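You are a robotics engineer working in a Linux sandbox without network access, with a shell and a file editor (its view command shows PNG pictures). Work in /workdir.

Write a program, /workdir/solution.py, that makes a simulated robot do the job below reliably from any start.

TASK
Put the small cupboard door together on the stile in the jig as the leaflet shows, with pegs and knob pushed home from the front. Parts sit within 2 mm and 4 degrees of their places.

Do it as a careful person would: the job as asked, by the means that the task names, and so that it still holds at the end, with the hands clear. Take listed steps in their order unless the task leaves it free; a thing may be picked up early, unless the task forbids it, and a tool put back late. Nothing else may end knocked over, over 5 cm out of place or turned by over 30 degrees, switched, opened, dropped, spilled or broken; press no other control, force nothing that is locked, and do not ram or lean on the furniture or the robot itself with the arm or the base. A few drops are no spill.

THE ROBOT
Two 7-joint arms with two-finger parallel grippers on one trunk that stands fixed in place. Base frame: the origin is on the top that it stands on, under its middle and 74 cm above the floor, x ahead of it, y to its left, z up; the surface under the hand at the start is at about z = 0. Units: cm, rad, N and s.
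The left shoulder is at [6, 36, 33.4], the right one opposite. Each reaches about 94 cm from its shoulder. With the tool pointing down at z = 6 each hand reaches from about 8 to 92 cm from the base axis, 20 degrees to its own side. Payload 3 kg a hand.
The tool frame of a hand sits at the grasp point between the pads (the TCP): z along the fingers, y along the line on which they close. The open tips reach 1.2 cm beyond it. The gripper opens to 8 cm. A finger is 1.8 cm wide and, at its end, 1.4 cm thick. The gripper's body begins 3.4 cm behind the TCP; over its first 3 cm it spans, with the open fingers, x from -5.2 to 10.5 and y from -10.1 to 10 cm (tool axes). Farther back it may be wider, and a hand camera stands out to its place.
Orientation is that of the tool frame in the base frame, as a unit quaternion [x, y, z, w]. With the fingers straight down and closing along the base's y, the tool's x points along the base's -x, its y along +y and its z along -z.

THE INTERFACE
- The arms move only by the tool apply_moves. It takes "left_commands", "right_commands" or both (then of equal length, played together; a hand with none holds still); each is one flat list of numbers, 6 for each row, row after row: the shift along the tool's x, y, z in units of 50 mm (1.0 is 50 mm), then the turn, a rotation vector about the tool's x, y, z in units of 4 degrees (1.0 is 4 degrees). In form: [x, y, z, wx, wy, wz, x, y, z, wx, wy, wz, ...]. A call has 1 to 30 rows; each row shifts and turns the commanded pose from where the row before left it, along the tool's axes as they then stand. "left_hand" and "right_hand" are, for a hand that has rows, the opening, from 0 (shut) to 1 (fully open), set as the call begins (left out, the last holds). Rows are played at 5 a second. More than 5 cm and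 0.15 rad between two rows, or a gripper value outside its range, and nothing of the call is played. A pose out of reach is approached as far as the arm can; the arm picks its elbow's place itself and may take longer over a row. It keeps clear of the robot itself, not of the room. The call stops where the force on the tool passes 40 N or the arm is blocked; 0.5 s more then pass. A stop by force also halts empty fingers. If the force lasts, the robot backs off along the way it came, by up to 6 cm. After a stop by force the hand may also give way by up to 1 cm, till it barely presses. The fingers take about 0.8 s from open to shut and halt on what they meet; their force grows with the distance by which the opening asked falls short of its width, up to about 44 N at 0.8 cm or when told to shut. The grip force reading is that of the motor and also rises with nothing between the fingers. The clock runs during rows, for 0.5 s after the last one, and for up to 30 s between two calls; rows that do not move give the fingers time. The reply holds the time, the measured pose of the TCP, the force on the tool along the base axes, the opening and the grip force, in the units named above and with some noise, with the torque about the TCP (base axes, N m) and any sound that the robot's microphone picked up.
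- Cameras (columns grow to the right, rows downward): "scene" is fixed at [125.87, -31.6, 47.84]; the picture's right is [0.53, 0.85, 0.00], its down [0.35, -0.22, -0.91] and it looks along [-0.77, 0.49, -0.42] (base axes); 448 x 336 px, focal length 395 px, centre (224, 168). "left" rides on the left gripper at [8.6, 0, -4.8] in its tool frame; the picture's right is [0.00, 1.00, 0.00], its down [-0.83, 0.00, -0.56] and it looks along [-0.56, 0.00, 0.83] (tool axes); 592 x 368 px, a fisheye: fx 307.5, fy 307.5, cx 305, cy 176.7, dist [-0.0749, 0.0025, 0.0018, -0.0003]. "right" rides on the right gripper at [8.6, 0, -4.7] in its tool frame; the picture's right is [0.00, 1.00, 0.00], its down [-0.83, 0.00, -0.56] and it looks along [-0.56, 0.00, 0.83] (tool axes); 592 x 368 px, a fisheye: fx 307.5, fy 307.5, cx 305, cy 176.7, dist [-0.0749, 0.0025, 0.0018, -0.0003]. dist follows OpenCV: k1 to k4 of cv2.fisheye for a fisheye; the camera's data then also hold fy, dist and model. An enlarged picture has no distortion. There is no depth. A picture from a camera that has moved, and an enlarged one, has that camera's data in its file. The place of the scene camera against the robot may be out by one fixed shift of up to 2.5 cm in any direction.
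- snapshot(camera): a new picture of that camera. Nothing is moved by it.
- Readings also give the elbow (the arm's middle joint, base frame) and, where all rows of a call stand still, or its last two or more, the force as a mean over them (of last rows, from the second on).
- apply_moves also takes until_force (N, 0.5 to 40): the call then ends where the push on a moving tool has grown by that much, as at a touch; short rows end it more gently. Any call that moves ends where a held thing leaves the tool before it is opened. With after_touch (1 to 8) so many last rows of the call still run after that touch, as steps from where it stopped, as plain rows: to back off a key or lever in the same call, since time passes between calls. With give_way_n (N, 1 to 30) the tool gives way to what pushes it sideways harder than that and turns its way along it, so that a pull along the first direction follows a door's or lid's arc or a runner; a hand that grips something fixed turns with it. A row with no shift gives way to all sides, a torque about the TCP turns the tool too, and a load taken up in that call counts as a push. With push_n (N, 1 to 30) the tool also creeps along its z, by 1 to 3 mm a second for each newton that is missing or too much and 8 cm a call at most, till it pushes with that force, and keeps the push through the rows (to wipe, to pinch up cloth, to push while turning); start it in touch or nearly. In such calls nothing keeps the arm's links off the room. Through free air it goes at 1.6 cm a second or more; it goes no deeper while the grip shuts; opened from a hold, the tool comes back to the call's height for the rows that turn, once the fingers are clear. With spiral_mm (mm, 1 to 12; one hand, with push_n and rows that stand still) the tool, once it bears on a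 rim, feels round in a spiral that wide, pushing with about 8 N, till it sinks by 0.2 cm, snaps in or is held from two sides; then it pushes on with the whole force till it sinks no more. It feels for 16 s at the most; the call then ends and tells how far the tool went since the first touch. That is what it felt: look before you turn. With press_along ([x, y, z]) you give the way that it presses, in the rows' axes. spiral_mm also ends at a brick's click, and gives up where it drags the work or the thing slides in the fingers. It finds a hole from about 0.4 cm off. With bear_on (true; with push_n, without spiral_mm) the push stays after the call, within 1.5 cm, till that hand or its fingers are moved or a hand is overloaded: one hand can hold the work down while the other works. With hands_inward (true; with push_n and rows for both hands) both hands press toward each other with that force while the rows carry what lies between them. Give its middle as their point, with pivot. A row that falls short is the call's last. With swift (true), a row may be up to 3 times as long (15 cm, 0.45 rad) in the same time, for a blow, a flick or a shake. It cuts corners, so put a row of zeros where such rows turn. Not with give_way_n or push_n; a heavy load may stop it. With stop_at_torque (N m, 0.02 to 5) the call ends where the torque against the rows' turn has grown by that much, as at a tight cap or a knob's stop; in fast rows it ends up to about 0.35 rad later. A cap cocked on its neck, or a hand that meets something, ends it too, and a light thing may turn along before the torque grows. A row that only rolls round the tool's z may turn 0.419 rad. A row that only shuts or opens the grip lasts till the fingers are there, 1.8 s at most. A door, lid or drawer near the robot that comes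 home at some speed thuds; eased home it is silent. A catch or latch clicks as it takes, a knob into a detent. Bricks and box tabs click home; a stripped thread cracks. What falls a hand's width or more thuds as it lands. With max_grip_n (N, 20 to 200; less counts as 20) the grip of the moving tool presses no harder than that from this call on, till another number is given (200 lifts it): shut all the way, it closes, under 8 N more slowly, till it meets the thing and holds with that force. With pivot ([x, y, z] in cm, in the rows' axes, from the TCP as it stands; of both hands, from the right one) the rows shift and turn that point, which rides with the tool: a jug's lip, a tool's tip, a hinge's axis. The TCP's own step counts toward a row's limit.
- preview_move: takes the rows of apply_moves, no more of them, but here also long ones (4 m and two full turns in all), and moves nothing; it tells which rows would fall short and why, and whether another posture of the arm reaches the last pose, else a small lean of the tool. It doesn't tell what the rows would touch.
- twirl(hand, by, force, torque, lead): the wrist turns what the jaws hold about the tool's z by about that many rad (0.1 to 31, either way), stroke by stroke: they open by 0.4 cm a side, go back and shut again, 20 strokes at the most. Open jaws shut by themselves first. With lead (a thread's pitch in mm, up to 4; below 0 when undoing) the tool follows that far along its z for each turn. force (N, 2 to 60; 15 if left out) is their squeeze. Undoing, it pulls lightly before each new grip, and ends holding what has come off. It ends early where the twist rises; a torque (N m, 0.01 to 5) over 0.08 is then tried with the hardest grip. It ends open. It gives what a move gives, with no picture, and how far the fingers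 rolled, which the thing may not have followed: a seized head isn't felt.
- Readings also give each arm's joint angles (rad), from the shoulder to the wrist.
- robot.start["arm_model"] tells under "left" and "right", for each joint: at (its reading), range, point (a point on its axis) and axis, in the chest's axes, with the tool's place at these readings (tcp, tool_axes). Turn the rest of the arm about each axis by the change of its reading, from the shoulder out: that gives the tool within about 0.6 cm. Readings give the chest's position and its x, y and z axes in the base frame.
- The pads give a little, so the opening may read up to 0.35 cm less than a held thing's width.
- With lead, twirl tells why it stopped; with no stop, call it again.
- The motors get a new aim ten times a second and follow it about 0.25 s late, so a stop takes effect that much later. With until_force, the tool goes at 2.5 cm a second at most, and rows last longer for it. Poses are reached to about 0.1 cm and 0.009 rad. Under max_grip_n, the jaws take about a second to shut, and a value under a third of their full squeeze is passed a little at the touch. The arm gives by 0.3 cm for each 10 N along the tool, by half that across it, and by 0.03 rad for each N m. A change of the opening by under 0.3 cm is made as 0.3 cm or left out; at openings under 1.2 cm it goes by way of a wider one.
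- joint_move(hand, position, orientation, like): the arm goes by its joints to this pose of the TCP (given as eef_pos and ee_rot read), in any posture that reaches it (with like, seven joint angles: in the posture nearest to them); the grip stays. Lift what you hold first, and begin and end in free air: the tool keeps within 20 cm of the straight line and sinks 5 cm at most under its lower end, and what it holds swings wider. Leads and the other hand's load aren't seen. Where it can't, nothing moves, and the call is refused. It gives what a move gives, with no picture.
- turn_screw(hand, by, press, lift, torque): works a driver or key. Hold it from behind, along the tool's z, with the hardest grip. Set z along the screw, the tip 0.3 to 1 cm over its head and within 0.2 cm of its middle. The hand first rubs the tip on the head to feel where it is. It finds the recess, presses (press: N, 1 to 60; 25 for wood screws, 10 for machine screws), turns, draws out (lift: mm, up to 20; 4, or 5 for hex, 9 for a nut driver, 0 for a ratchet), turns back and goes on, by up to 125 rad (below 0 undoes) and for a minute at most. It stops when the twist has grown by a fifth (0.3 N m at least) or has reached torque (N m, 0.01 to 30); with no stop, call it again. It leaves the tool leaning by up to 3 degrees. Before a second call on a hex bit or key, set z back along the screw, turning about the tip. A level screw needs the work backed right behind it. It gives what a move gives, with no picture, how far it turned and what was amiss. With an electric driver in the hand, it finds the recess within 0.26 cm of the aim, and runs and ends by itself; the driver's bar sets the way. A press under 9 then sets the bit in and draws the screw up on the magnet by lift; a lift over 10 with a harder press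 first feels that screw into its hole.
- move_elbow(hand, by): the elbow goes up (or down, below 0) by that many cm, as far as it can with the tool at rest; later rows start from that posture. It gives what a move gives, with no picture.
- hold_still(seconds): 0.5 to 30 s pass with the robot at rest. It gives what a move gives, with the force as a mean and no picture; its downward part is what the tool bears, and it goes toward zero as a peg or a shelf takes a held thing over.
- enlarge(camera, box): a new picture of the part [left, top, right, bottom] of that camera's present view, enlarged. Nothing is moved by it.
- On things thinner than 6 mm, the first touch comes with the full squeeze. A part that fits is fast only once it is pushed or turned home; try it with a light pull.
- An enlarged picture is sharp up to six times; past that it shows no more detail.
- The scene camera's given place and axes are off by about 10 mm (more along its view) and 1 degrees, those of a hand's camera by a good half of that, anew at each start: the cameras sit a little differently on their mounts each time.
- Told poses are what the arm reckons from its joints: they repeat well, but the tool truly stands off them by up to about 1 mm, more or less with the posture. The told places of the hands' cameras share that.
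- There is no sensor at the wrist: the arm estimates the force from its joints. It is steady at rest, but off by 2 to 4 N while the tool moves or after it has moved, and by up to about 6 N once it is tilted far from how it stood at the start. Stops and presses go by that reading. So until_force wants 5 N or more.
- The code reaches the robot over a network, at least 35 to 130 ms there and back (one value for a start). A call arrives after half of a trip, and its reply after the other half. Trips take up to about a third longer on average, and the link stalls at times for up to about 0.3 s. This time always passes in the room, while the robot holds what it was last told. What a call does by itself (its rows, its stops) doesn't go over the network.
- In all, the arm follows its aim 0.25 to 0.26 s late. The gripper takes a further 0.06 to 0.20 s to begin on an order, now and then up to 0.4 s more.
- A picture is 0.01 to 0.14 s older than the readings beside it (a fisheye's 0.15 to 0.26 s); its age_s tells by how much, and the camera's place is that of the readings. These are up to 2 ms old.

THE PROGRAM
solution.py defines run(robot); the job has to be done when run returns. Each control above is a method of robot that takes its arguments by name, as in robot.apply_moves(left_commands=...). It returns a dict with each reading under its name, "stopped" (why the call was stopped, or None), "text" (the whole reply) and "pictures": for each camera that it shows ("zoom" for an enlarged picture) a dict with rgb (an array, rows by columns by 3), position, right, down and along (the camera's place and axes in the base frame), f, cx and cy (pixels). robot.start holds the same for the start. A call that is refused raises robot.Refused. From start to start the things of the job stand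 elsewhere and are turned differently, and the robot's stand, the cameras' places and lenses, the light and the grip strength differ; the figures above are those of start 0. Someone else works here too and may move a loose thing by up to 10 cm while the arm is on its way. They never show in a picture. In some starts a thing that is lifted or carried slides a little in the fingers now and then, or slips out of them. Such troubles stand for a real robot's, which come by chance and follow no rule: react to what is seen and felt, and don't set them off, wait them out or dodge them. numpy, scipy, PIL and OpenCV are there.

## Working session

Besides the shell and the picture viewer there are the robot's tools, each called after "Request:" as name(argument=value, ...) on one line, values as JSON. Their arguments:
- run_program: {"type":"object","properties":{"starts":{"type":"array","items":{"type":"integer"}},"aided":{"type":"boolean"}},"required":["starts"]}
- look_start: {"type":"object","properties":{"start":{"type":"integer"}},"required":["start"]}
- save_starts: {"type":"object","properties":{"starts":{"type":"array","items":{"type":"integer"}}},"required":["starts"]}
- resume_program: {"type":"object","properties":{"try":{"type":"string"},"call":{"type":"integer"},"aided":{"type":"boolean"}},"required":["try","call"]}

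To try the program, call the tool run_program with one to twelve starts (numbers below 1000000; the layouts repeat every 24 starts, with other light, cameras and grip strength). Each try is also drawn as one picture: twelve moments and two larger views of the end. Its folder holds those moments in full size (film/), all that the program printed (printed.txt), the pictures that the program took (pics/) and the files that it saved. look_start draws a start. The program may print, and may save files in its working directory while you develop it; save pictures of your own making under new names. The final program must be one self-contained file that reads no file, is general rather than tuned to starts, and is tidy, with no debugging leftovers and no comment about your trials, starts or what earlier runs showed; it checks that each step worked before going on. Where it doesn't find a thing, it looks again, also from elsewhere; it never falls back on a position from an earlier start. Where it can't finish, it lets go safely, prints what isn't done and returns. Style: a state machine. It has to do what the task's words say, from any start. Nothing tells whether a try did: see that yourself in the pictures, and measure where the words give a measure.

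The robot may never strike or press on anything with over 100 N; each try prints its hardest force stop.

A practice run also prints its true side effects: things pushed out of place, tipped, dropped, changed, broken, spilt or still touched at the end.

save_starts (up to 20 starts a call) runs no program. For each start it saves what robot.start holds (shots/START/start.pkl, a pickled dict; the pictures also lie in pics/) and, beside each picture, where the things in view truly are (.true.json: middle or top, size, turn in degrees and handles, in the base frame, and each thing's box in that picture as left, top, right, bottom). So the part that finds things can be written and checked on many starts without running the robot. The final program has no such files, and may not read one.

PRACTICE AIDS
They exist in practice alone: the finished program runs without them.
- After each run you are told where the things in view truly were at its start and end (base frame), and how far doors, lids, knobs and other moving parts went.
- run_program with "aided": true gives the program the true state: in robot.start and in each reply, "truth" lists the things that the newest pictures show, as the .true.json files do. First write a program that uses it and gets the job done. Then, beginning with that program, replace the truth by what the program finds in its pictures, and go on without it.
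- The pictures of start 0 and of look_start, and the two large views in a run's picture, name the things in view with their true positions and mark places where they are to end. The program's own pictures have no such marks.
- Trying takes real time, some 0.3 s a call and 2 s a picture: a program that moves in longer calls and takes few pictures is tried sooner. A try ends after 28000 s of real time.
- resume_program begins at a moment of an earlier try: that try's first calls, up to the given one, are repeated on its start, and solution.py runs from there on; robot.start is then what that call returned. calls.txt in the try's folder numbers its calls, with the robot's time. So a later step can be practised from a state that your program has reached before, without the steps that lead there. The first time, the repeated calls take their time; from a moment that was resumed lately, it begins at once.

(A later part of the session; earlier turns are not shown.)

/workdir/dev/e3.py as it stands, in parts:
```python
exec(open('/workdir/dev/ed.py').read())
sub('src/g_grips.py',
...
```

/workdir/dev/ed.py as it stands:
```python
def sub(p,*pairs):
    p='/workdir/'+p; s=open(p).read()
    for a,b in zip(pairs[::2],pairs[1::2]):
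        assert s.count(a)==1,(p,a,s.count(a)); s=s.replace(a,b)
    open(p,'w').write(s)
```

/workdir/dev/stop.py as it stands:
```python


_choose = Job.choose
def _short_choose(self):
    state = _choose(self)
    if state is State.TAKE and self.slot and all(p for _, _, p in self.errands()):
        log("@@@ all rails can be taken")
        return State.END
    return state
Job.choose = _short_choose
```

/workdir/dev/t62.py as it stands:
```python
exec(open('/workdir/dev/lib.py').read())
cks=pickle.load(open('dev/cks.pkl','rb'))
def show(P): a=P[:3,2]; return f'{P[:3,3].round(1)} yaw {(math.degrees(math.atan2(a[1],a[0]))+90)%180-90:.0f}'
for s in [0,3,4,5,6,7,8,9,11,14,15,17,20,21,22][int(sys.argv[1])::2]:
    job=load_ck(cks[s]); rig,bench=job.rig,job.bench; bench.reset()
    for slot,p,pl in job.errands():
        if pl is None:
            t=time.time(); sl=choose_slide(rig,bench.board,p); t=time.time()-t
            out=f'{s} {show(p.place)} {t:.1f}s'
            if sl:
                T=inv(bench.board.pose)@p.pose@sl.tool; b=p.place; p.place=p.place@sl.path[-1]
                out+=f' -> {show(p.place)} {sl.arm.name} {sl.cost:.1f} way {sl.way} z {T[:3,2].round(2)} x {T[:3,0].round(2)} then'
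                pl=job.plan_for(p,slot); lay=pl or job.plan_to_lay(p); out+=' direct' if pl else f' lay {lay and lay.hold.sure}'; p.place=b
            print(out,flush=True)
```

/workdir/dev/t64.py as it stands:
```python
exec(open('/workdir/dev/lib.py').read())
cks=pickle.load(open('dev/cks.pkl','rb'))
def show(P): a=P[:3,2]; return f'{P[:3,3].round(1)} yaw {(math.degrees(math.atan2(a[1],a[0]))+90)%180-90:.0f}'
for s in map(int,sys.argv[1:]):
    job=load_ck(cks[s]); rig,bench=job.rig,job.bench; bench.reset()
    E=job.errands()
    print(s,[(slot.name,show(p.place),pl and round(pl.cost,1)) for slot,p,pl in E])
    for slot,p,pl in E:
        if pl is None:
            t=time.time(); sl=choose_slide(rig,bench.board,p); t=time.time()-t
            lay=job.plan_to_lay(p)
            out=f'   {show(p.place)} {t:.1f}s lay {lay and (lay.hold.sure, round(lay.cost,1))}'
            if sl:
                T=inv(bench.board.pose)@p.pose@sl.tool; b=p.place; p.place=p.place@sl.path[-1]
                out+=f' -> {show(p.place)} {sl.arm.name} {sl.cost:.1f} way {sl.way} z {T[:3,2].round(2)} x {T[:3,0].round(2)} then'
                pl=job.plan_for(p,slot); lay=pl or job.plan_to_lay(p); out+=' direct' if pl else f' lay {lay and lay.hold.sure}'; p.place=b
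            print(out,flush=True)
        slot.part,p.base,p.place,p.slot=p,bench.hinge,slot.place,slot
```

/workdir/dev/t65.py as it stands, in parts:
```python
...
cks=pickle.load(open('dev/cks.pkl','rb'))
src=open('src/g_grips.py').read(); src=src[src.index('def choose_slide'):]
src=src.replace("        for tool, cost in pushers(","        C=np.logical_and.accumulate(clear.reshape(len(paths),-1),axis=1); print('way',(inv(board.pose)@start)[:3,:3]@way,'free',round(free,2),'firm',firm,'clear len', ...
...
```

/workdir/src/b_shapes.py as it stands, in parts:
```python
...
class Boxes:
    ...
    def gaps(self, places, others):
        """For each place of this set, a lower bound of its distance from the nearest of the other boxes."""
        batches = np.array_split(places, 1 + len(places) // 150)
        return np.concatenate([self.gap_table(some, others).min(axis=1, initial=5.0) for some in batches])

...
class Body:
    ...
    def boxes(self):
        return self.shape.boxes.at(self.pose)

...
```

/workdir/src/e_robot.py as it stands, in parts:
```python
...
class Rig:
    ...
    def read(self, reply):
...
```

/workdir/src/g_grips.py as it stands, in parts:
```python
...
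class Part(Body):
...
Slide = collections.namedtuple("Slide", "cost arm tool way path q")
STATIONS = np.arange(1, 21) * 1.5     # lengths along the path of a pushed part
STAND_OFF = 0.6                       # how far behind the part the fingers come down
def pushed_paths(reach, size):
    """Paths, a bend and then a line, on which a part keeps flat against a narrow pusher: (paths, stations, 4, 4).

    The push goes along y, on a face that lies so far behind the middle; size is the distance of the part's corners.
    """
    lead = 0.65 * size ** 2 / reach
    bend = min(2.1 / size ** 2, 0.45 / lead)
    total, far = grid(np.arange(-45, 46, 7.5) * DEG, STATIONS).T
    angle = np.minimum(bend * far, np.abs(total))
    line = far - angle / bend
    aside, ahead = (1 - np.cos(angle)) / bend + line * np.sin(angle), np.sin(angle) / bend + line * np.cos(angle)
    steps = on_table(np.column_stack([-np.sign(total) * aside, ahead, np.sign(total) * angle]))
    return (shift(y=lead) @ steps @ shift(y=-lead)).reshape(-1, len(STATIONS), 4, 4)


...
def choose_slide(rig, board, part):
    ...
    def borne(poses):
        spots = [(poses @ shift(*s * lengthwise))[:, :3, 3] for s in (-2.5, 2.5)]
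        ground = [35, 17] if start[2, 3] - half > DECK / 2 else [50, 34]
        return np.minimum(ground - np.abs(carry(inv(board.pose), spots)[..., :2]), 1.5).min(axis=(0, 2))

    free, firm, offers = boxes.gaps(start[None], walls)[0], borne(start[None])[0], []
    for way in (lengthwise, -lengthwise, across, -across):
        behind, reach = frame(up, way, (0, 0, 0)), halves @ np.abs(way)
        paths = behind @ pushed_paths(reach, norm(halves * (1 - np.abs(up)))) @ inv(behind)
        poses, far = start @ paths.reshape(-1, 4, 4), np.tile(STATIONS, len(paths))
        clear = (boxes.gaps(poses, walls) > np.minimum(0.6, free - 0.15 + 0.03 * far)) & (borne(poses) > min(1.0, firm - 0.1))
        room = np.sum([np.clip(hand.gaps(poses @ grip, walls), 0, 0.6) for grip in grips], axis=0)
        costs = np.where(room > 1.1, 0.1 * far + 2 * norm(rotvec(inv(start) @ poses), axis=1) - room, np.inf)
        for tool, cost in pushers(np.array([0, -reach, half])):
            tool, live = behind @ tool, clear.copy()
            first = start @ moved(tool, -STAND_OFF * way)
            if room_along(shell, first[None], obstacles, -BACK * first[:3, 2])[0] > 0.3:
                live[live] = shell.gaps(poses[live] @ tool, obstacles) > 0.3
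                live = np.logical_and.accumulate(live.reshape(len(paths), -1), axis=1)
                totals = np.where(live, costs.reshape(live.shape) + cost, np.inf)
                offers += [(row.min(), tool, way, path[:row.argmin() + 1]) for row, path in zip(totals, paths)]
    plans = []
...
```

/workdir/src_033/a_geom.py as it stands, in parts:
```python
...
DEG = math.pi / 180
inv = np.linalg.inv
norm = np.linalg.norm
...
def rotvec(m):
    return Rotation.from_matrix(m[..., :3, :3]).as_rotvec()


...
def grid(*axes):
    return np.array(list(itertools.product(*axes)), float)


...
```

```bash
cd /workdir; grep -H "== slide\|slid \|pressing" runs/*/log.txt 2>/dev/null | cut -c1-200 | awk -F/ '{print}' | tail -90
```

```text
runs/033_start63/log.txt:[74 t136] ===== slide left [-18.692   0.281   2.441  -1.465  -0.662   0.649] [-16.692  -2.719   2.438  -1.57   -0.049   0.036]
runs/033_start63/log.txt:[82 t157] pressing [-0.6  0.6  4.7]
runs/033_start63/log.txt:[83 t162] slid [ 0.8 -3.6  5.9]
runs/033_start63/log.txt:[88 t164] ===== slide left [-18.37    0.009   2.44   -1.483  -0.599   0.586] [-16.37   -3.991   2.438  -1.571   0.014  -0.029]
runs/033_start63/log.txt:[96 t187] pressing [-1.1 -0.8  5.1]
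runs/033_start63/log.txt:[97 t192] slid [-0.2 -2.5  5.8]
runs/033_start70/log.txt:[57 t105] ===== slide left [ -2.718 -15.476   2.445   1.188   1.242   1.247] [-14.718 -15.476   2.463   1.188   1.242   1.247]
runs/033_start70/log.txt:[67 t135] pressing [-3.1  1.9  8. ]
runs/033_start70/log.txt:[68 t139] slid [0.2 0.5 1.4]
runs/033_start70/log.txt:[73 t142] ===== slide left [ -9.367 -15.636   2.461   1.2     1.238   1.258] [-11.367 -15.636   2.464   1.2     1.238   1.258]
runs/033_start70/log.txt:[81 t164] pressing [-1.   0.3  4.9]
runs/033_start70/log.txt:[82 t166] slid [-1.1  3.2  4.9]
runs/034_start63/log.txt:[58 t108] ===== slide left [-18.902   0.58    2.42   -1.454  -0.7     0.698] [-16.902  -3.42    2.418  -1.569  -0.088   0.086]
runs/034_start63/log.txt:[68 t143] pressing [-1.6  0.6  4.5]
runs/034_start63/log.txt:[69 t145] slid [-0.4 -0.1  3.5]
runs/034_start63/log.txt:[74 t148] ===== slide left [-18.901   0.526   2.441  -1.456  -0.694   0.685] [-16.901  -3.474   2.439  -1.57   -0.082   0.073]
runs/034_start63/log.txt:[82 t172] pressing [ 0.5 -0.6  4.7]
runs/034_start63/log.txt:[83 t176] slid [ 0.3 -2.6  5.4]
runs/034_start63/log.txt:[88 t179] ===== slide left [-18.356  -0.193   2.443  -1.477  -0.621   0.608] [-16.356  -3.193   2.441  -1.571  -0.009  -0.006]
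runs/034_start63/log.txt:[96 t206] pressing [-0.3  0.7  4. ]
runs/034_start63/log.txt:[97 t208] slid [ 1.1 -1.4  0.1]
runs/034_start63/log.txt:[102 t210] ===== slide left [-18.347  -0.26    2.439  -1.482  -0.612   0.601] [-16.347  -3.26    2.437  -1.572   0.002  -0.013]
runs/034_start63/log.txt:[110 t236] pressing [-0.5  0.1  3.8]
runs/034_start63/log.txt:[111 t239] slid [ 0.1 -0.4  1. ]
runs/034_start63/log.txt:[116 t241] ===== slide left [-18.302  -0.361   2.443  -1.487  -0.593   0.58 ] [-16.302  -3.361   2.441  -1.572   0.021  -0.034]
runs/034_start63/log.txt:[124 t268] pressing [-0.2 -0.6  3.3]
runs/034_start63/log.txt:[125 t272] slid [-0.3 -2.1  5.1]
runs/034_start63/log.txt:[130 t275] ===== slide left [-17.893  -0.74    2.44   -1.501  -0.532   0.52 ] [-17.893  -5.74    2.443  -1.544  -0.328   0.316]
runs/034_start63/log.txt:[138 t300] pressing [-0.9  1.   4.4]
runs/034_start63/log.txt:[139 t303] slid [-1.1 -1.5  6.8]
runs/034_start75/log.txt:[56 t124] ===== slide left [-5.606 13.82   2.423 -1.196 -1.23   1.229] [-17.606  13.82    2.431  -1.196  -1.23    1.229]
runs/034_start75/log.txt:[66 t160] pressing [-0.5  1.2  5.5]
runs/034_start75/log.txt:[67 t161] slid [1.1 0.2 3.1]
runs/034_start75/log.txt:[72 t163] ===== slide left [-5.743 13.791  2.454 -1.192 -1.232  1.229] [-17.743  14.791   2.462  -1.401  -0.839   0.836]
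runs/034_start75/log.txt:[80 t188] pressing [-2.1  0.1  3.9]
runs/034_start75/log.txt:[81 t190] slid [ 0.2 -0.4  0.3]
runs/034_start75/log.txt:[131 t281] ===== slide left [-5.921 13.831  2.425 -1.191 -1.23   1.212] [-19.921  14.831   2.434  -1.191  -1.23    1.212]
runs/034_start75/log.txt:[139 t306] pressing [-0.7  0.8  4.3]
runs/034_start75/log.txt:[140 t307] slid [-0.5  0.1  0.2]
runs/034_start75/log.txt:[145 t310] ===== slide left [-5.927 13.792  2.45  -1.197 -1.224  1.22 ] [-19.927  14.792   2.46   -1.197  -1.224   1.22 ]
runs/034_start75/log.txt:[153 t335] pressing [-1.9 -2.5  3.6]
runs/034_start75/log.txt:[154 t337] slid [-0.3  0.6  4.9]
runs/034_start75/log.txt:[159 t340] ===== slide left [-6.74  13.838  2.449 -1.195 -1.226  1.223] [-20.74   14.838   2.459  -1.195  -1.226   1.223]
runs/034_start75/log.txt:[167 t364] pressing [-1.2  1.8  6.2]
runs/034_start75/log.txt:[168 t365] slid [0.8 0.  0.7]
runs/034_start75/log.txt:[173 t368] ===== slide left [-6.757 13.837  2.451 -1.196 -1.226  1.223] [-20.757  14.837   2.461  -1.196  -1.226   1.223]
runs/034_start75/log.txt:[181 t393] pressing [0.1 2.9 5.3]
runs/034_start75/log.txt:[182 t394] slid [0.9 0.2 3.7]
runs/034_start76/log.txt:[78 t155] ===== slide right [-5.736 12.4    2.493  1.268 -1.099 -1.068] [-21.736  15.4     2.509   1.268  -1.099  -1.068]
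runs/034_start76/log.txt:[86 t180] pressing [-0.9 -0.7  6.5]
runs/034_start76/log.txt:[88 t188] slid [-2.2  2.3  3.9]
runs/034_start77/log.txt:[54 t112] ===== slide left [-2.817 12.505  2.458 -0.822  1.668 -1.662] [13.183 13.505  2.489 -1.267  1.109 -1.101]
runs/034_start77/log.txt:[64 t146] pressing [0.2 0.5 3. ]
runs/034_start77/log.txt:[66 t153] slid [ 1.8 -1.4  3. ]
runs/034_start78/log.txt:[59 t112] ===== slide left [-16.402   0.696   2.422  -0.744   1.746  -1.744] [-16.402   3.696   2.422  -0.022   2.209  -2.209]
runs/034_start78/log.txt:[67 t138] pressing [-0.4 -0.7  5.5]
runs/034_start78/log.txt:[68 t141] slid [ 1.6 -0.8  2.3]
runs/034_start78/log.txt:[73 t143] ===== slide left [-16.462   1.184   2.432  -0.681   1.8    -1.801] [-16.462   3.184   2.432  -0.068  -2.189   2.19 ]
runs/034_start78/log.txt:[81 t164] pressing [-1.4 -0.2  6.3]
runs/034_start78/log.txt:[82 t169] slid [ 1.5 -0.2  6.3]
runs/034_start78/log.txt:[129 t244] ===== slide right [-16.527   1.407   2.428  -0.63    1.842  -1.839] [-16.527  -3.593   2.427  -0.146   2.151  -2.148]
runs/034_start78/log.txt:[137 t269] pressing [-1.9 -1.   3.6]
runs/034_start78/log.txt:[138 t271] slid [-0.4 -0.7  2.1]
runs/034_start79/log.txt:[58 t129] ===== slide right [-29.718  -3.394   2.424   1.569   0.072   0.071] [-33.718   1.606   2.428   1.569   0.072   0.071]
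runs/034_start79/log.txt:[68 t164] pressing [-0.9 -1.2  4.3]
runs/034_start79/log.txt:[69 t167] slid [2.7 0.6 4.2]
runs/034_start80/log.txt:[59 t104] ===== slide left [-9.424 12.908  2.445  0.944 -1.557 -1.557] [-19.424  11.908   2.44    1.099  -1.371  -1.372]
runs/034_start80/log.txt:[68 t130] pressing [2.2 3.4 3.1]
runs/034_start80/log.txt:[69 t135] slid [-0.3  4.5  3.3]
runs/034_start81/log.txt:[58 t108] ===== slide left [-4.204 12.917  2.43   1.197 -1.231 -1.234] [13.796 15.917  2.421  1.197 -1.231 -1.234]
runs/034_start81/log.txt:[68 t144] pressing [-0.2  0.6  3.3]
runs/034_start81/log.txt:[70 t152] slid [ 1.8 -1.2  5.4]
runs/034_start81/log.txt:[109 t208] ===== slide left [ 6.79  15.111  2.511  1.221  1.19   1.182] [12.79  15.111  2.506  1.087  1.38   1.373]
runs/034_start81/log.txt:[117 t235] pressing [0.  1.4 4.5]
runs/034_start81/log.txt:[118 t237] slid [0.3 1.7 1.5]
runs/034_start81/log.txt:[123 t240] ===== slide left [ 8.465 15.127  2.465  1.194  1.23   1.231] [12.465 15.127  2.462  1.056  1.419  1.421]
runs/034_start81/log.txt:[131 t266] pressing [-1.3  2.2  2.7]
runs/034_start81/log.txt:[132 t268] slid [ 2.2 -1.   4.5]
runs/034_start81/log.txt:[137 t271] ===== slide left [11.257 15.056  2.447  1.138  1.312  1.315] [13.257 15.056  2.446  1.138  1.312  1.315]
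runs/034_start81/log.txt:[145 t296] pressing [-0.7  2.7  4.1]
runs/034_start81/log.txt:[146 t297] slid [3.4 0.2 4. ]
runs/035_start75/log.txt:[56 t0] ===== slide left [-5.606 13.82   2.423 -1.196 -1.23   1.229] [-17.606  13.82    2.431  -1.196  -1.23    1.229]
runs/035_start75/log.txt:[66 t150] pressing [-1.3  1.   4.8]
runs/035_start75/log.txt:[67 t152] slid [-1.3  1.1  1.1]
runs/035_start75/log.txt:[72 t154] ===== slide left [-6.573 13.707  2.44  -1.197 -1.236  1.234] [-20.573  14.707   2.449  -1.197  -1.236   1.234]
runs/035_start75/log.txt:[80 t174] pressing [-0.7  1.9  4.4]
runs/035_start75/log.txt:[81 t180] slid [ 0.   0.5 -1.4]
runs/035_start75/log.txt:[122 t236] ===== slide left [-9.685 13.605  2.365 -1.17  -1.265  1.256] [-19.685  14.605   2.372  -1.289  -1.071   1.062]
runs/035_start75/log.txt:[132 t262] pressing [0.9 0.5 5. ]
runs/035_start75/log.txt:[133 t266] slid [-3.1  1.   6. ]
```

```bash
cd /workdir; export OMP_NUM_THREADS=1; python3 - <<'EOF'
exec(open('dev/ed.py').read())
sub('src/g_grips.py',
'''        clear = (boxes.gaps(poses, walls) > np.minimum(0.6, free - 0.15 + 0.03 * far)) & (borne(poses) > min(1.0, firm - 0.1))
        room = np.sum([np.clip(hand.gaps(poses @ grip, walls), 0, 0.6) for grip in grips], axis=0)
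        costs = np.where(room > 1.1, 0.1 * far + 2 * norm(rotvec(inv(start) @ poses), axis=1) - room, np.inf)
''',
'''        gaps = np.minimum.accumulate(boxes.gaps(poses, walls).reshape(len(paths), -1), axis=1).ravel()
        clear = (gaps > min(0, free - 0.1)) & (borne(poses) > min(1.0, firm - 0.1))
        room = np.sum([np.clip(hand.gaps(poses @ grip, walls), 0, 0.6) for grip in grips], axis=0)
        costs = 0.1 * far + 2 * norm(rotvec(inv(start) @ poses), axis=1) - 4 * np.minimum(gaps - 0.6, 0) - room
        costs[room < 1.1] = np.inf
''')
EOF
(python3 dev/t62.py 0 > /tmp/a0.txt 2>&1 &  python3 dev/t62.py 1 > /tmp/a1.txt 2>&1; wait); cat /tmp/a0.txt /tmp/a1.txt; (python3 dev/t64.py 4 17 > /tmp/a0.txt 2>&1 &  python3 dev/t64.py 20 5 > /tmp/a1.txt 2>&1; wait); cat /tmp/a0.txt /tmp/a1.txt
```

```text
0 [-29.7 -16.9   2.4] yaw -43 1.0s
4 [-5.7 12.4  2.5] yaw 10 1.0s
6 [-16.4   0.7   2.4] yaw -44 1.4s
8 [-9.4 12.9  2.4] yaw -28 1.4s -> [-22.3  15.5   2.4] yaw 2 left -0.8 way [0. 0. 1.] z [ 0.13 -0.06 -0.99] x [-0.47 -0.89 -0.  ] then direct
11 [-2.1 11.1  2.4] yaw 10 1.5s -> [-17.   11.1   2.4] yaw -5 right -0.1 way [0. 0. 1.] z [ 0.  0. -1.] x [ 0.18 -0.98 -0.  ] then direct
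15 [-18.9   0.6   2.4] yaw -39 1.2s -> [-15.1  -2.    2.4] yaw -61 right 0.6 way [-0. -0. -1.] z [ 0.13  0.16 -0.98] x [-0.78  0.63  0.  ] then direct
20 [ -4.8 -15.    2.4] yaw 15 1.1s -> [ 13.1 -13.8   2.4] yaw 0 left 3.5 way [-0. -0. -1.] z [-0.  0. -1.] x [-0.26  0.97  0.  ] then direct
20 [-5.8 10.6  2.4] yaw 14 1.2s -> [-14.7   9.6   2.4] yaw -1 left 0.8 way [0. 0. 1.] z [ 0.   -0.01 -1.  ] x [ 0.24 -0.97  0.01] then lay True
22 [ -2.7 -15.5   2.4] yaw 3 1.5s -> [ 13.8 -14.7   2.5] yaw 3 right 2.3 way [0. 0. 1.] z [ 0.  0. -1.] x [-0.05  1.    0.  ] then direct
3 [-5.6 13.8  2.4] yaw 2 1.9s -> [-19.1  14.7   2.4] yaw -6 left -1.7 way [0. 0. 1.] z [ 0.  0. -1.] x [ 0.03 -1.   -0.  ] then direct
3 [-30.   -2.5   2.4] yaw -80 1.0s
5 [-2.8 12.5  2.5] yaw -37 1.1s
7 [-29.7  -3.4   2.4] yaw -85 1.0s -> [-30.    2.6   2.4] yaw 88 right -0.9 way [-0. -0. -1.] z [ 0.21  0.02 -0.98] x [-0.97 -0.09 -0.21] then direct
9 [-4.2 12.9  2.4] yaw -2 1.7s -> [13.7 14.2  2.4] yaw 6 right 1.3 way [-0. -0. -1.] z [ 0.  0. -1.] x [0.03 1.   0.  ] then lay True
14 [ 2.5 16.2  2.4] yaw 14 1.6s
17 [-14.9  22.9   5.1] yaw 88 0.0s
17 [-6.2 19.6  1. ] yaw 5 1.0s
21 [-17.7  19.7   1.6] yaw 2 1.9s -> [-4.3 21.5  1.6] yaw 10 right -1.5 way [0. 0. 1.] z [ 0.  0. -1.] x [-0.04  1.    0.  ] then direct
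21 [-30.3  -7.    2.4] yaw -84 1.4s -> [-33.3  -7.3   2.4] yaw -84 right -2.5 way [1. 0. 0.] z [-0.  0. -1.] x [-0.1  1.   0. ] then lay True
4 [('middle rail', '[-4.1 11.8  4.5] yaw 15', np.float64(4.9)), ('end rail', '[-11.9 -16.7   2.4] yaw -39', np.float64(1.9)), ('end rail', '[-5.7 12.4  2.5] yaw 10', None)]
   [-5.7 12.4  2.5] yaw 10 1.8s lay (False, np.float64(4.4)) -> [-17.5  13.    2.4] yaw -13 right -0.4 way [0. 0. 1.] z [ 0.04 -0.23 -0.97] x [-0.16  0.96 -0.23] then direct
17 [('middle rail', '[ -6.4 -16.6   2.4] yaw 3', np.float64(3.1)), ('end rail', '[-14.9  22.9   5.1] yaw 88', None), ('end rail', '[-6.2 19.6  1. ] yaw 5', None)]
   [-14.9  22.9   5.1] yaw 88 0.0s lay (False, np.float64(3.8))
   [-6.2 19.6  1. ] yaw 5 1.3s lay None -> [-36.2  20.6   1. ] yaw -3 right 3.5 way [-0. -0. -1.] z [-0.02  0.21 -0.98] x [-0.08  0.97  0.21] then direct
20 [('middle rail', '[ -4.8 -15.    2.4] yaw 15', None), ('end rail', '[-30.5  12.7   2.4] yaw 57', np.float64(2.3)), ('end rail', '[-5.8 10.6  2.4] yaw 14', None)]
   [ -4.8 -15.    2.4] yaw 15 1.4s lay (False, np.float64(4.0)) -> [ 13.1 -13.8   2.4] yaw 0 left 3.5 way [-0. -0. -1.] z [-0.  0. -1.] x [-0.26  0.97  0.  ] then direct
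   [-5.8 10.6  2.4] yaw 14 1.2s lay None
5 [('middle rail', '[-24.1  -1.    5. ] yaw -81', np.float64(1.8)), ('end rail', '[-15.   14.8   2.5] yaw -18', np.float64(2.8)), ('end rail', '[-2.8 12.5  2.5] yaw -37', None)]
   [-2.8 12.5  2.5] yaw -37 1.1s lay (False, np.float64(7.0))
```

```bash
cd /workdir; export OMP_NUM_THREADS=1; python3 - <<'EOF'
exec(open('dev/ed.py').read())
sub('src/g_grips.py',
'''    bend = min(2.1 / size ** 2, 0.45 / lead)
    total, far = grid(np.arange(-45, 46, 7.5) * DEG, STATIONS).T
''',
'''    sharpness, total, far = grid((1, 0.3), np.arange(-45, 46, 7.5) * DEG, STATIONS).T
    bend = sharpness * min(2.1 / size ** 2, 0.45 / lead)
''',
"STATIONS = np.arange(1, 21) * 1.5 ","STATIONS = np.arange(1, 23) * 1.5 ")
EOF
(python3 dev/t62.py 0 > /tmp/a0.txt 2>&1 &  python3 dev/t62.py 1 > /tmp/a1.txt 2>&1; wait); cat /tmp/a0.txt /tmp/a1.txt; (python3 dev/t64.py 4 > /tmp/a0.txt 2>&1 &  python3 dev/t64.py 17 > /tmp/a1.txt 2>&1; wait); cat /tmp/a0.txt /tmp/a1.txt; dev/build.sh dev/stop.py
```

```text
0 [-29.7 -16.9   2.4] yaw -43 2.1s
4 [-5.7 12.4  2.5] yaw 10 2.2s
6 [-16.4   0.7   2.4] yaw -44 2.8s
8 [-9.4 12.9  2.4] yaw -28 2.7s -> [-22.3  15.5   2.4] yaw 2 left -0.8 way [0. 0. 1.] z [ 0.13 -0.06 -0.99] x [-0.47 -0.89 -0.  ] then direct
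11 [-2.1 11.1  2.4] yaw 10 3.3s -> [-17.   11.1   2.4] yaw -5 right -0.1 way [0. 0. 1.] z [ 0.  0. -1.] x [ 0.18 -0.98 -0.  ] then direct
15 [-18.9   0.6   2.4] yaw -39 2.5s -> [-15.1  -2.    2.4] yaw -61 right 0.6 way [-0. -0. -1.] z [ 0.13  0.16 -0.98] x [-0.78  0.63  0.  ] then direct
20 [ -4.8 -15.    2.4] yaw 15 2.5s -> [ 13.1 -13.8   2.4] yaw 0 left 3.5 way [-0. -0. -1.] z [-0.  0. -1.] x [-0.26  0.97  0.  ] then direct
20 [-5.8 10.6  2.4] yaw 14 2.7s -> [-14.7   9.6   2.4] yaw -1 left 0.8 way [0. 0. 1.] z [ 0.   -0.01 -1.  ] x [ 0.24 -0.97  0.01] then lay True
22 [ -2.7 -15.5   2.4] yaw 3 3.7s -> [ 13.8 -14.7   2.5] yaw 3 right 2.3 way [0. 0. 1.] z [ 0.  0. -1.] x [-0.05  1.    0.  ] then direct
3 [-5.6 13.8  2.4] yaw 2 4.1s -> [-19.1  14.7   2.4] yaw -6 left -1.7 way [0. 0. 1.] z [ 0.  0. -1.] x [ 0.03 -1.   -0.  ] then direct
3 [-30.   -2.5   2.4] yaw -80 2.1s
5 [-2.8 12.5  2.5] yaw -37 2.2s
7 [-29.7  -3.4   2.4] yaw -85 2.3s -> [-30.    2.6   2.4] yaw 88 right -0.9 way [-0. -0. -1.] z [ 0.21  0.02 -0.98] x [-0.97 -0.09 -0.21] then direct
9 [-4.2 12.9  2.4] yaw -2 3.5s -> [13.7 14.2  2.4] yaw 6 right 1.3 way [-0. -0. -1.] z [ 0.  0. -1.] x [0.03 1.   0.  ] then lay True
14 [ 2.5 16.2  2.4] yaw 14 3.5s
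17 [-14.9  22.9   5.1] yaw 88 0.0s
17 [-6.2 19.6  1. ] yaw 5 2.3s
21 [-17.7  19.7   1.6] yaw 2 5.3s -> [-4.3 21.5  1.6] yaw 10 right -1.5 way [0. 0. 1.] z [ 0.  0. -1.] x [-0.04  1.    0.  ] then direct
21 [-30.3  -7.    2.4] yaw -84 3.6s -> [-33.3  -7.3   2.4] yaw -84 right -2.5 way [1. 0. 0.] z [-0.  0. -1.] x [-0.1  1.   0. ] then lay True
4 [('middle rail', '[-4.1 11.8  4.5] yaw 15', np.float64(4.9)), ('end rail', '[-11.9 -16.7   2.4] yaw -39', np.float64(1.9)), ('end rail', '[-5.7 12.4  2.5] yaw 10', None)]
   [-5.7 12.4  2.5] yaw 10 3.5s lay (False, np.float64(4.4)) -> [-17.5  13.    2.4] yaw -13 right -0.4 way [0. 0. 1.] z [ 0.04 -0.23 -0.97] x [-0.16  0.96 -0.23] then direct
17 [('middle rail', '[ -6.4 -16.6   2.4] yaw 3', np.float64(3.1)), ('end rail', '[-14.9  22.9   5.1] yaw 88', None), ('end rail', '[-6.2 19.6  1. ] yaw 5', None)]
   [-14.9  22.9   5.1] yaw 88 0.0s lay (False, np.float64(3.8))
   [-6.2 19.6  1. ] yaw 5 2.7s lay None -> [-39.2  20.7   1. ] yaw -3 right 2.3 way [-0. -0. -1.] z [-0.02  0.21 -0.98] x [-0.08  0.97  0.21] then direct
2886 solution.py
```

Request:
run_program(starts=[75,41,68,39,33,69], aided=true)

```text
start 75: the program ran to its end; ended at 184 s after 98 calls; force stops 0; side effects: none; picture: runs/036_start75/film.png
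truly, at the start (base frame, cm): knob stile middle [54.8, 15.2, 3.0], turned 135.0 degrees; end rail middle [41.2, -6.3, 2.4], turned -133.0 degrees; middle rail middle [64.3, -13.6, 8.3], turned 11.0 degrees; end rail middle [70.0, -12.0, 2.4], turned -35.0 degrees; cherry door panel middle [26.5, 22.3, 6.5], turned 135.0 degrees; cherry door panel middle [21.2, 17.0, 6.5], turned 135.0 degrees; walnut peg middle [41.8, 28.4, 3.2], turned 135.0 degrees; walnut peg middle [38.6, 31.6, 3.2], turned 135.0 degrees; walnut peg middle [35.5, 34.8, 3.2], turned 135.0 degrees; walnut peg middle [32.3, 37.9, 3.2], turned 135.0 degrees; walnut door knob middle [32.7, 28.5, 3.2], turned 135.0 degrees; hinge stile middle [43.5, 3.9, 6.0], turned 135.0 degrees; door board middle [47.0, 7.4, 3.6], turned 135.0 degrees; cupboard door leaflet middle [24.3, -20.5, 13.3], turned 145.0 degrees
truly, at the end (base frame, cm): knob stile middle [54.8, 15.2, 3.0], turned 135.0 degrees; end rail middle [49.8, -16.7, 2.4], turned -141.0 degrees; middle rail middle [64.3, -13.6, 8.3], turned 11.0 degrees; end rail middle [60.1, -2.8, 2.4], turned -15.0 degrees; cherry door panel middle [26.5, 22.3, 6.5], turned 135.0 degrees; cherry door panel middle [21.2, 17.0, 6.5], turned 135.0 degrees; walnut peg middle [41.8, 28.4, 3.2], turned 135.0 degrees; walnut peg middle [38.6, 31.6, 3.2], turned 135.0 degrees; walnut peg middle [35.5, 34.8, 3.2], turned 135.0 degrees; walnut peg middle [32.3, 37.9, 3.2], turned 135.0 degrees; walnut door knob middle [32.7, 28.5, 3.2], turned 135.0 degrees; door board middle [47.0, 7.4, 3.6], turned 135.0 degrees; hinge stile middle [43.5, 3.9, 6.0], turned 135.0 degrees; cupboard door leaflet middle [24.3, -20.5, 13.3], turned 145.0 degrees
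real 287 cpu 62

start 41: the program ran to its end; ended at 188 s after 90 calls; force stops 0; side effects: none; picture: runs/036_start41/film.png
truly, at the start (base frame, cm): knob stile middle [54.8, 8.1, 3.0], turned 135.0 degrees; end rail middle [41.3, -26.4, 5.0], turned 83.0 degrees; middle rail middle [63.3, 7.5, 2.4], turned 47.0 degrees; end rail middle [37.6, -17.9, 1.0], turned -130.0 degrees; cherry door panel middle [26.5, 15.2, 6.5], turned 135.0 degrees; cherry door panel middle [21.2, 9.9, 6.5], turned 135.0 degrees; walnut peg middle [41.8, 21.3, 3.2], turned 135.0 degrees; walnut peg middle [38.6, 24.5, 3.2], turned 135.0 degrees; walnut peg middle [35.5, 27.7, 3.2], turned 135.0 degrees; walnut peg middle [32.3, 30.9, 3.2], turned 135.0 degrees; walnut door knob middle [32.7, 21.4, 3.2], turned 135.0 degrees; hinge stile middle [43.5, -3.2, 6.0], turned 135.0 degrees; door board middle [47.0, 0.3, 3.6], turned 135.0 degrees; cupboard door leaflet middle [19.7, -19.8, 13.3], turned 134.0 degrees
truly, at the end (base frame, cm): knob stile middle [47.1, 4.9, 3.0], turned 138.0 degrees; end rail middle [73.2, -20.1, 2.4], turned 150.0 degrees; middle rail middle [63.3, 7.5, 2.4], turned 47.0 degrees; end rail middle [59.8, -42.2, 1.0], turned -138.0 degrees; cherry door panel middle [26.5, 15.2, 6.5], turned 135.0 degrees; cherry door panel middle [21.2, 9.9, 6.5], turned 135.0 degrees; walnut peg middle [41.8, 21.3, 3.2], turned 135.0 degrees; walnut peg middle [38.6, 24.5, 3.2], turned 135.0 degrees; walnut peg middle [35.5, 27.7, 3.2], turned 135.0 degrees; walnut peg middle [32.3, 30.9, 3.2], turned 135.0 degrees; walnut door knob middle [32.7, 21.4, 3.2], turned 135.0 degrees; hinge stile middle [43.5, -3.2, 6.0], turned 135.0 degrees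; door board middle [47.0, 0.3, 3.6], turned 135.0 degrees; cupboard door leaflet middle [19.7, -19.8, 13.3], turned 134.0 degrees; large toy wheel middle [95.0, -57.6, 16.5], turned -46.0 degrees; large toy wheel middle [94.7, -57.9, 17.9], turned -46.0 degrees
real 302 cpu 84

start 68: the program ran to its end; ended at 186 s after 91 calls; force stops 0; side effects: none; picture: runs/036_start68/film.png
truly, at the start (base frame, cm): knob stile middle [61.9, 29.3, 3.0], turned 135.0 degrees; end rail middle [66.7, -9.0, 2.4], turned -78.0 degrees; middle rail middle [68.1, 28.8, 2.4], turned 60.0 degrees; end rail middle [50.7, 10.0, 2.4], turned 59.0 degrees; cherry door panel middle [33.6, 36.4, 6.5], turned 135.0 degrees; cherry door panel middle [28.3, 31.1, 6.5], turned 135.0 degrees; walnut peg middle [48.9, 42.5, 3.2], turned 135.0 degrees; walnut peg middle [45.7, 45.7, 3.2], turned 135.0 degrees; walnut peg middle [42.5, 48.9, 3.2], turned 135.0 degrees; walnut peg middle [39.4, 52.1, 3.2], turned 135.0 degrees; walnut door knob middle [39.8, 42.6, 3.2], turned 135.0 degrees; hinge stile middle [50.6, 18.0, 6.0], turned 135.0 degrees; door board middle [54.1, 21.6, 3.6], turned 135.0 degrees; cupboard door leaflet middle [26.5, 7.9, 13.3], turned 137.0 degrees
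truly, at the end (base frame, cm): knob stile middle [61.9, 29.3, 3.0], turned 135.0 degrees; end rail middle [66.7, -9.0, 2.4], turned -78.0 degrees; middle rail middle [55.4, 41.2, 2.4], turned 45.0 degrees; end rail middle [57.1, 3.8, 2.4], turned 43.0 degrees; cherry door panel middle [33.6, 36.4, 6.5], turned 135.0 degrees; cherry door panel middle [28.3, 31.1, 6.5], turned 135.0 degrees; walnut peg middle [48.9, 42.5, 3.2], turned 135.0 degrees; walnut peg middle [45.7, 45.7, 3.2], turned 135.0 degrees; walnut peg middle [42.5, 48.9, 3.2], turned 135.0 degrees; walnut peg middle [39.4, 52.1, 3.2], turned 135.0 degrees; walnut door knob middle [39.8, 42.6, 3.2], turned 135.0 degrees; hinge stile middle [50.6, 18.0, 6.0], turned 135.0 degrees; door board middle [54.1, 21.6, 3.6], turned 135.0 degrees; cupboard door leaflet middle [26.5, 7.9, 13.3], turned 137.0 degrees
real 278 cpu 57

start 39: the program ran to its end; ended at 138 s after 70 calls; force stops 0; side effects: none; picture: runs/036_start39/film.png
truly, at the start (base frame, cm): knob stile middle [54.8, 15.2, 3.0], turned 135.0 degrees; end rail middle [60.0, -6.4, 2.4], turned -174.0 degrees; middle rail middle [80.9, -6.8, 2.4], turned 47.0 degrees; end rail middle [49.5, -16.3, 2.4], turned -171.0 degrees; cherry door panel middle [26.5, 22.3, 6.5], turned 135.0 degrees; cherry door panel middle [21.2, 17.0, 6.5], turned 135.0 degrees; walnut peg middle [41.8, 28.4, 3.2], turned 135.0 degrees; walnut peg middle [38.6, 31.6, 3.2], turned 135.0 degrees; walnut peg middle [35.5, 34.8, 3.2], turned 135.0 degrees; walnut peg middle [32.3, 37.9, 3.2], turned 135.0 degrees; walnut door knob middle [32.7, 28.5, 3.2], turned 135.0 degrees; hinge stile middle [43.5, 3.9, 6.0], turned 135.0 degrees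; door board middle [47.0, 7.4, 3.6], turned 135.0 degrees
truly, at the end (base frame, cm): knob stile middle [54.8, 15.2, 3.0], turned 135.0 degrees; end rail middle [59.8, -1.8, 2.4], turned 172.0 degrees; middle rail middle [80.9, -6.8, 2.4], turned 47.0 degrees; end rail middle [49.5, -16.3, 2.4], turned -171.0 degrees; cherry door panel middle [26.5, 22.3, 6.5], turned 135.0 degrees; cherry door panel middle [21.2, 17.0, 6.5], turned 135.0 degrees; walnut peg middle [41.8, 28.4, 3.2], turned 135.0 degrees; walnut peg middle [38.6, 31.6, 3.2], turned 135.0 degrees; walnut peg middle [35.5, 34.8, 3.2], turned 135.0 degrees; walnut peg middle [32.3, 37.9, 3.2], turned 135.0 degrees; walnut door knob middle [32.7, 28.5, 3.2], turned 135.0 degrees; hinge stile middle [43.5, 3.9, 6.0], turned 135.0 degrees; door board middle [47.0, 7.4, 3.6], turned 135.0 degrees; cupboard door leaflet middle [25.7, -26.2, 13.3], turned 147.0 degrees
real 217 cpu 51

start 33: the program ran to its end; ended at 181 s after 90 calls; force stops 0; side effects: none; picture: runs/036_start33/film.png
truly, at the start (base frame, cm): knob stile middle [54.8, 8.1, 3.0], turned 135.0 degrees; end rail middle [49.9, -23.5, 2.4], turned 9.0 degrees; middle rail middle [40.9, -11.7, 2.4], turned 43.0 degrees; end rail middle [72.0, -21.2, 2.4], turned -75.0 degrees; cherry door panel middle [26.5, 15.2, 6.5], turned 135.0 degrees; cherry door panel middle [21.2, 9.9, 6.5], turned 135.0 degrees; walnut peg middle [41.8, 21.3, 3.2], turned 135.0 degrees; walnut peg middle [38.6, 24.5, 3.2], turned 135.0 degrees; walnut peg middle [35.5, 27.7, 3.2], turned 135.0 degrees; walnut peg middle [32.3, 30.9, 3.2], turned 135.0 degrees; walnut door knob middle [32.7, 21.4, 3.2], turned 135.0 degrees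; hinge stile middle [43.5, -3.2, 6.0], turned 135.0 degrees; door board middle [47.0, 0.3, 3.6], turned 135.0 degrees; cupboard door leaflet middle [26.9, -29.9, 13.3], turned 137.0 degrees
truly, at the end (base frame, cm): knob stile middle [54.8, 8.1, 3.0], turned 135.0 degrees; end rail middle [49.9, -23.5, 2.4], turned 9.0 degrees; middle rail middle [61.4, -8.4, 2.4], turned 135.0 degrees; end rail middle [72.0, -21.2, 2.4], turned -75.0 degrees; cherry door panel middle [26.5, 15.2, 6.5], turned 135.0 degrees; cherry door panel middle [21.2, 9.9, 6.5], turned 135.0 degrees; walnut peg middle [41.8, 21.3, 3.2], turned 135.0 degrees; walnut peg middle [38.6, 24.5, 3.2], turned 135.0 degrees; walnut peg middle [35.5, 27.7, 3.2], turned 135.0 degrees; walnut peg middle [32.3, 30.9, 3.2], turned 135.0 degrees; walnut door knob middle [32.7, 21.4, 3.2], turned 135.0 degrees; hinge stile middle [43.5, -3.2, 6.0], turned 135.0 degrees; door board middle [47.0, 0.3, 3.6], turned 135.0 degrees; cupboard door leaflet middle [26.9, -29.9, 13.3], turned 137.0 degrees
real 272 cpu 67

start 69: the program ran to its end; ended at 194 s after 90 calls; force stops 0; side effects: none; picture: runs/036_start69/film.png
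truly, at the start (base frame, cm): knob stile middle [54.8, 15.2, 3.0], turned 135.0 degrees; end rail middle [66.0, -22.5, 8.3], turned 172.0 degrees; middle rail middle [45.6, -19.0, 1.6], turned 137.0 degrees; end rail middle [73.4, -9.1, 2.4], turned -39.0 degrees; cherry door panel middle [26.5, 22.3, 6.5], turned 135.0 degrees; cherry door panel middle [21.2, 17.0, 6.5], turned 135.0 degrees; walnut peg middle [41.8, 28.4, 3.2], turned 135.0 degrees; walnut peg middle [38.6, 31.6, 3.2], turned 135.0 degrees; walnut peg middle [35.5, 34.8, 3.2], turned 135.0 degrees; walnut peg middle [32.3, 37.9, 3.2], turned 135.0 degrees; walnut door knob middle [32.7, 28.5, 3.2], turned 135.0 degrees; hinge stile middle [43.5, 3.9, 6.0], turned 135.0 degrees; door board middle [47.0, 7.4, 3.6], turned 135.0 degrees
truly, at the end (base frame, cm): knob stile middle [54.8, 15.2, 3.0], turned 135.0 degrees; end rail middle [66.0, -22.5, 8.3], turned 172.0 degrees; middle rail middle [34.7, -11.1, 1.6], turned -126.0 degrees; end rail middle [61.6, -1.5, 2.4], turned -45.0 degrees; cherry door panel middle [26.5, 22.3, 6.5], turned 135.0 degrees; cherry door panel middle [21.2, 17.0, 6.5], turned 135.0 degrees; walnut peg middle [41.8, 28.4, 3.2], turned 135.0 degrees; walnut peg middle [38.6, 31.6, 3.2], turned 135.0 degrees; walnut peg middle [35.5, 34.8, 3.2], turned 135.0 degrees; walnut peg middle [32.3, 37.9, 3.2], turned 135.0 degrees; walnut door knob middle [32.7, 28.5, 3.2], turned 135.0 degrees; door board middle [47.0, 7.4, 3.6], turned 135.0 degrees; hinge stile middle [43.5, 3.9, 6.0], turned 135.0 degrees; cupboard door leaflet middle [25.9, -26.8, 13.3], turned 145.0 degrees
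real 297 cpu 90
```

```bash
cd /workdir; grep -H "=====\|slid \|!!!\|@@@\|stopped\|sound" runs/036_*/log.txt | cut -c10-240
```

```text
start33/log.txt:[54 t99] ===== slide left [-4.204 12.93   2.416  1.227  1.184  1.189] [13.726 14.198  2.425  1.163  1.28   1.286] [ 0.004  0.    -1.   ]
start33/log.txt:[64 t138] slid [ 2.9 -0.4 -1.8] (np.float64(0.06959545328297422), np.float64(0.005021052009455784))
start33/log.txt:[69 t140] ===== lay rail left 1.5 True x [0.    0.966 0.259] z [ 0.     0.259 -0.966] at [-16.5  -0.2   3.1]
start33/log.txt:[90 t180] @@@ all rails can be taken
start39/log.txt:[55 t102] ===== slide right [-18.906   0.574   2.429   1.455   0.701   0.699] [-15.079  -2.044   2.427   1.534   0.396   0.394] [ 0.     0.205 -0.979]
start39/log.txt:[65 t134] slid [-0.7 -0.8 -0.8] (np.float64(0.054287431599472434), np.float64(0.002778751813457697))
start39/log.txt:[70 t136] @@@ all rails can be taken
start41/log.txt:[50 t106] ===== lay rail right 4.2 False x [-0.259  0.966 -0.   ] z [-0.101 -0.027 -0.995] at [-33.984  -0.329   3.676]
start41/log.txt:[74 t149] ===== slide right [-6.231 19.556  1.048 -1.169 -1.268  1.266] [-39.182  20.737   1.061  -1.231  -1.172   1.169] [ 0.21  -0.001 -0.978]
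start41/log.txt:[85 t184] slid [0.4 1.3 1.3] (np.float64(0.02963455051025908), np.float64(0.005270307252275888))
start41/log.txt:[90 t187] @@@ all rails can be taken
start68/log.txt:[61 t113] ===== slide left [ -4.765 -15.033   2.411   1.327  -1.01   -1.015] [ 13.087 -13.759   2.415   1.214  -1.205  -1.211] [ 0.005  0.001 -1.   ]
start68/log.txt:[70 t148] slid [ 0.6 -0.6  1. ] (np.float64(0.03993525175757836), np.float64(0.00203998456398823))
start68/log.txt:[75 t150] ===== slide right [-5.813 10.598  2.452 -1.315  1.03  -1.037] [-14.696   9.596   2.441  -1.199   1.224  -1.232] [ 0.005 -0.001 -1.   ]
start68/log.txt:[86 t182] slid [-0.2  0.8  0.2] (np.float64(0.058021389920588445), np.float64(0.0040382983545755))
start68/log.txt:[91 t185] @@@ all rails can be taken
start69/log.txt:[55 t120] ===== slide right [-17.66   19.71    1.631   2.201   0.05   -2.205] [-4.305 21.529  1.615  2.133  0.189 -2.136] [ 0.005 -0.002 -1.   ]
start69/log.txt:[64 t156] slid [ 2.  -0.7  0. ] (np.float64(0.05093121877173308), np.float64(0.004698433264115242))
start69/log.txt:[69 t159] ===== lay rail right 0.6 True x [0. 1. 0.] z [-0.  0. -1.] at [-16.5  -4.    3.1]
start69/log.txt:[90 t193] @@@ all rails can be taken
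start75/log.txt:[59 t107] ===== slide left [-5.611 13.82   2.424 -1.195 -1.231  1.229] [-19.061  14.678   2.421  -1.255  -1.134   1.132] [-0.    -0.001 -1.   ]
start75/log.txt:[68 t138] slid [-0.5  0.4 -0.6] (np.float64(0.06718346746613334), np.float64(0.004662585770766877))
start75/log.txt:[73 t140] ===== lay rail right 1.4 True x [-0.5    0.866  0.   ] z [-0. -0. -1.] at [-15.5    -3.732   3.1  ]
start75/log.txt:[98 t183] @@@ all rails can be taken
```

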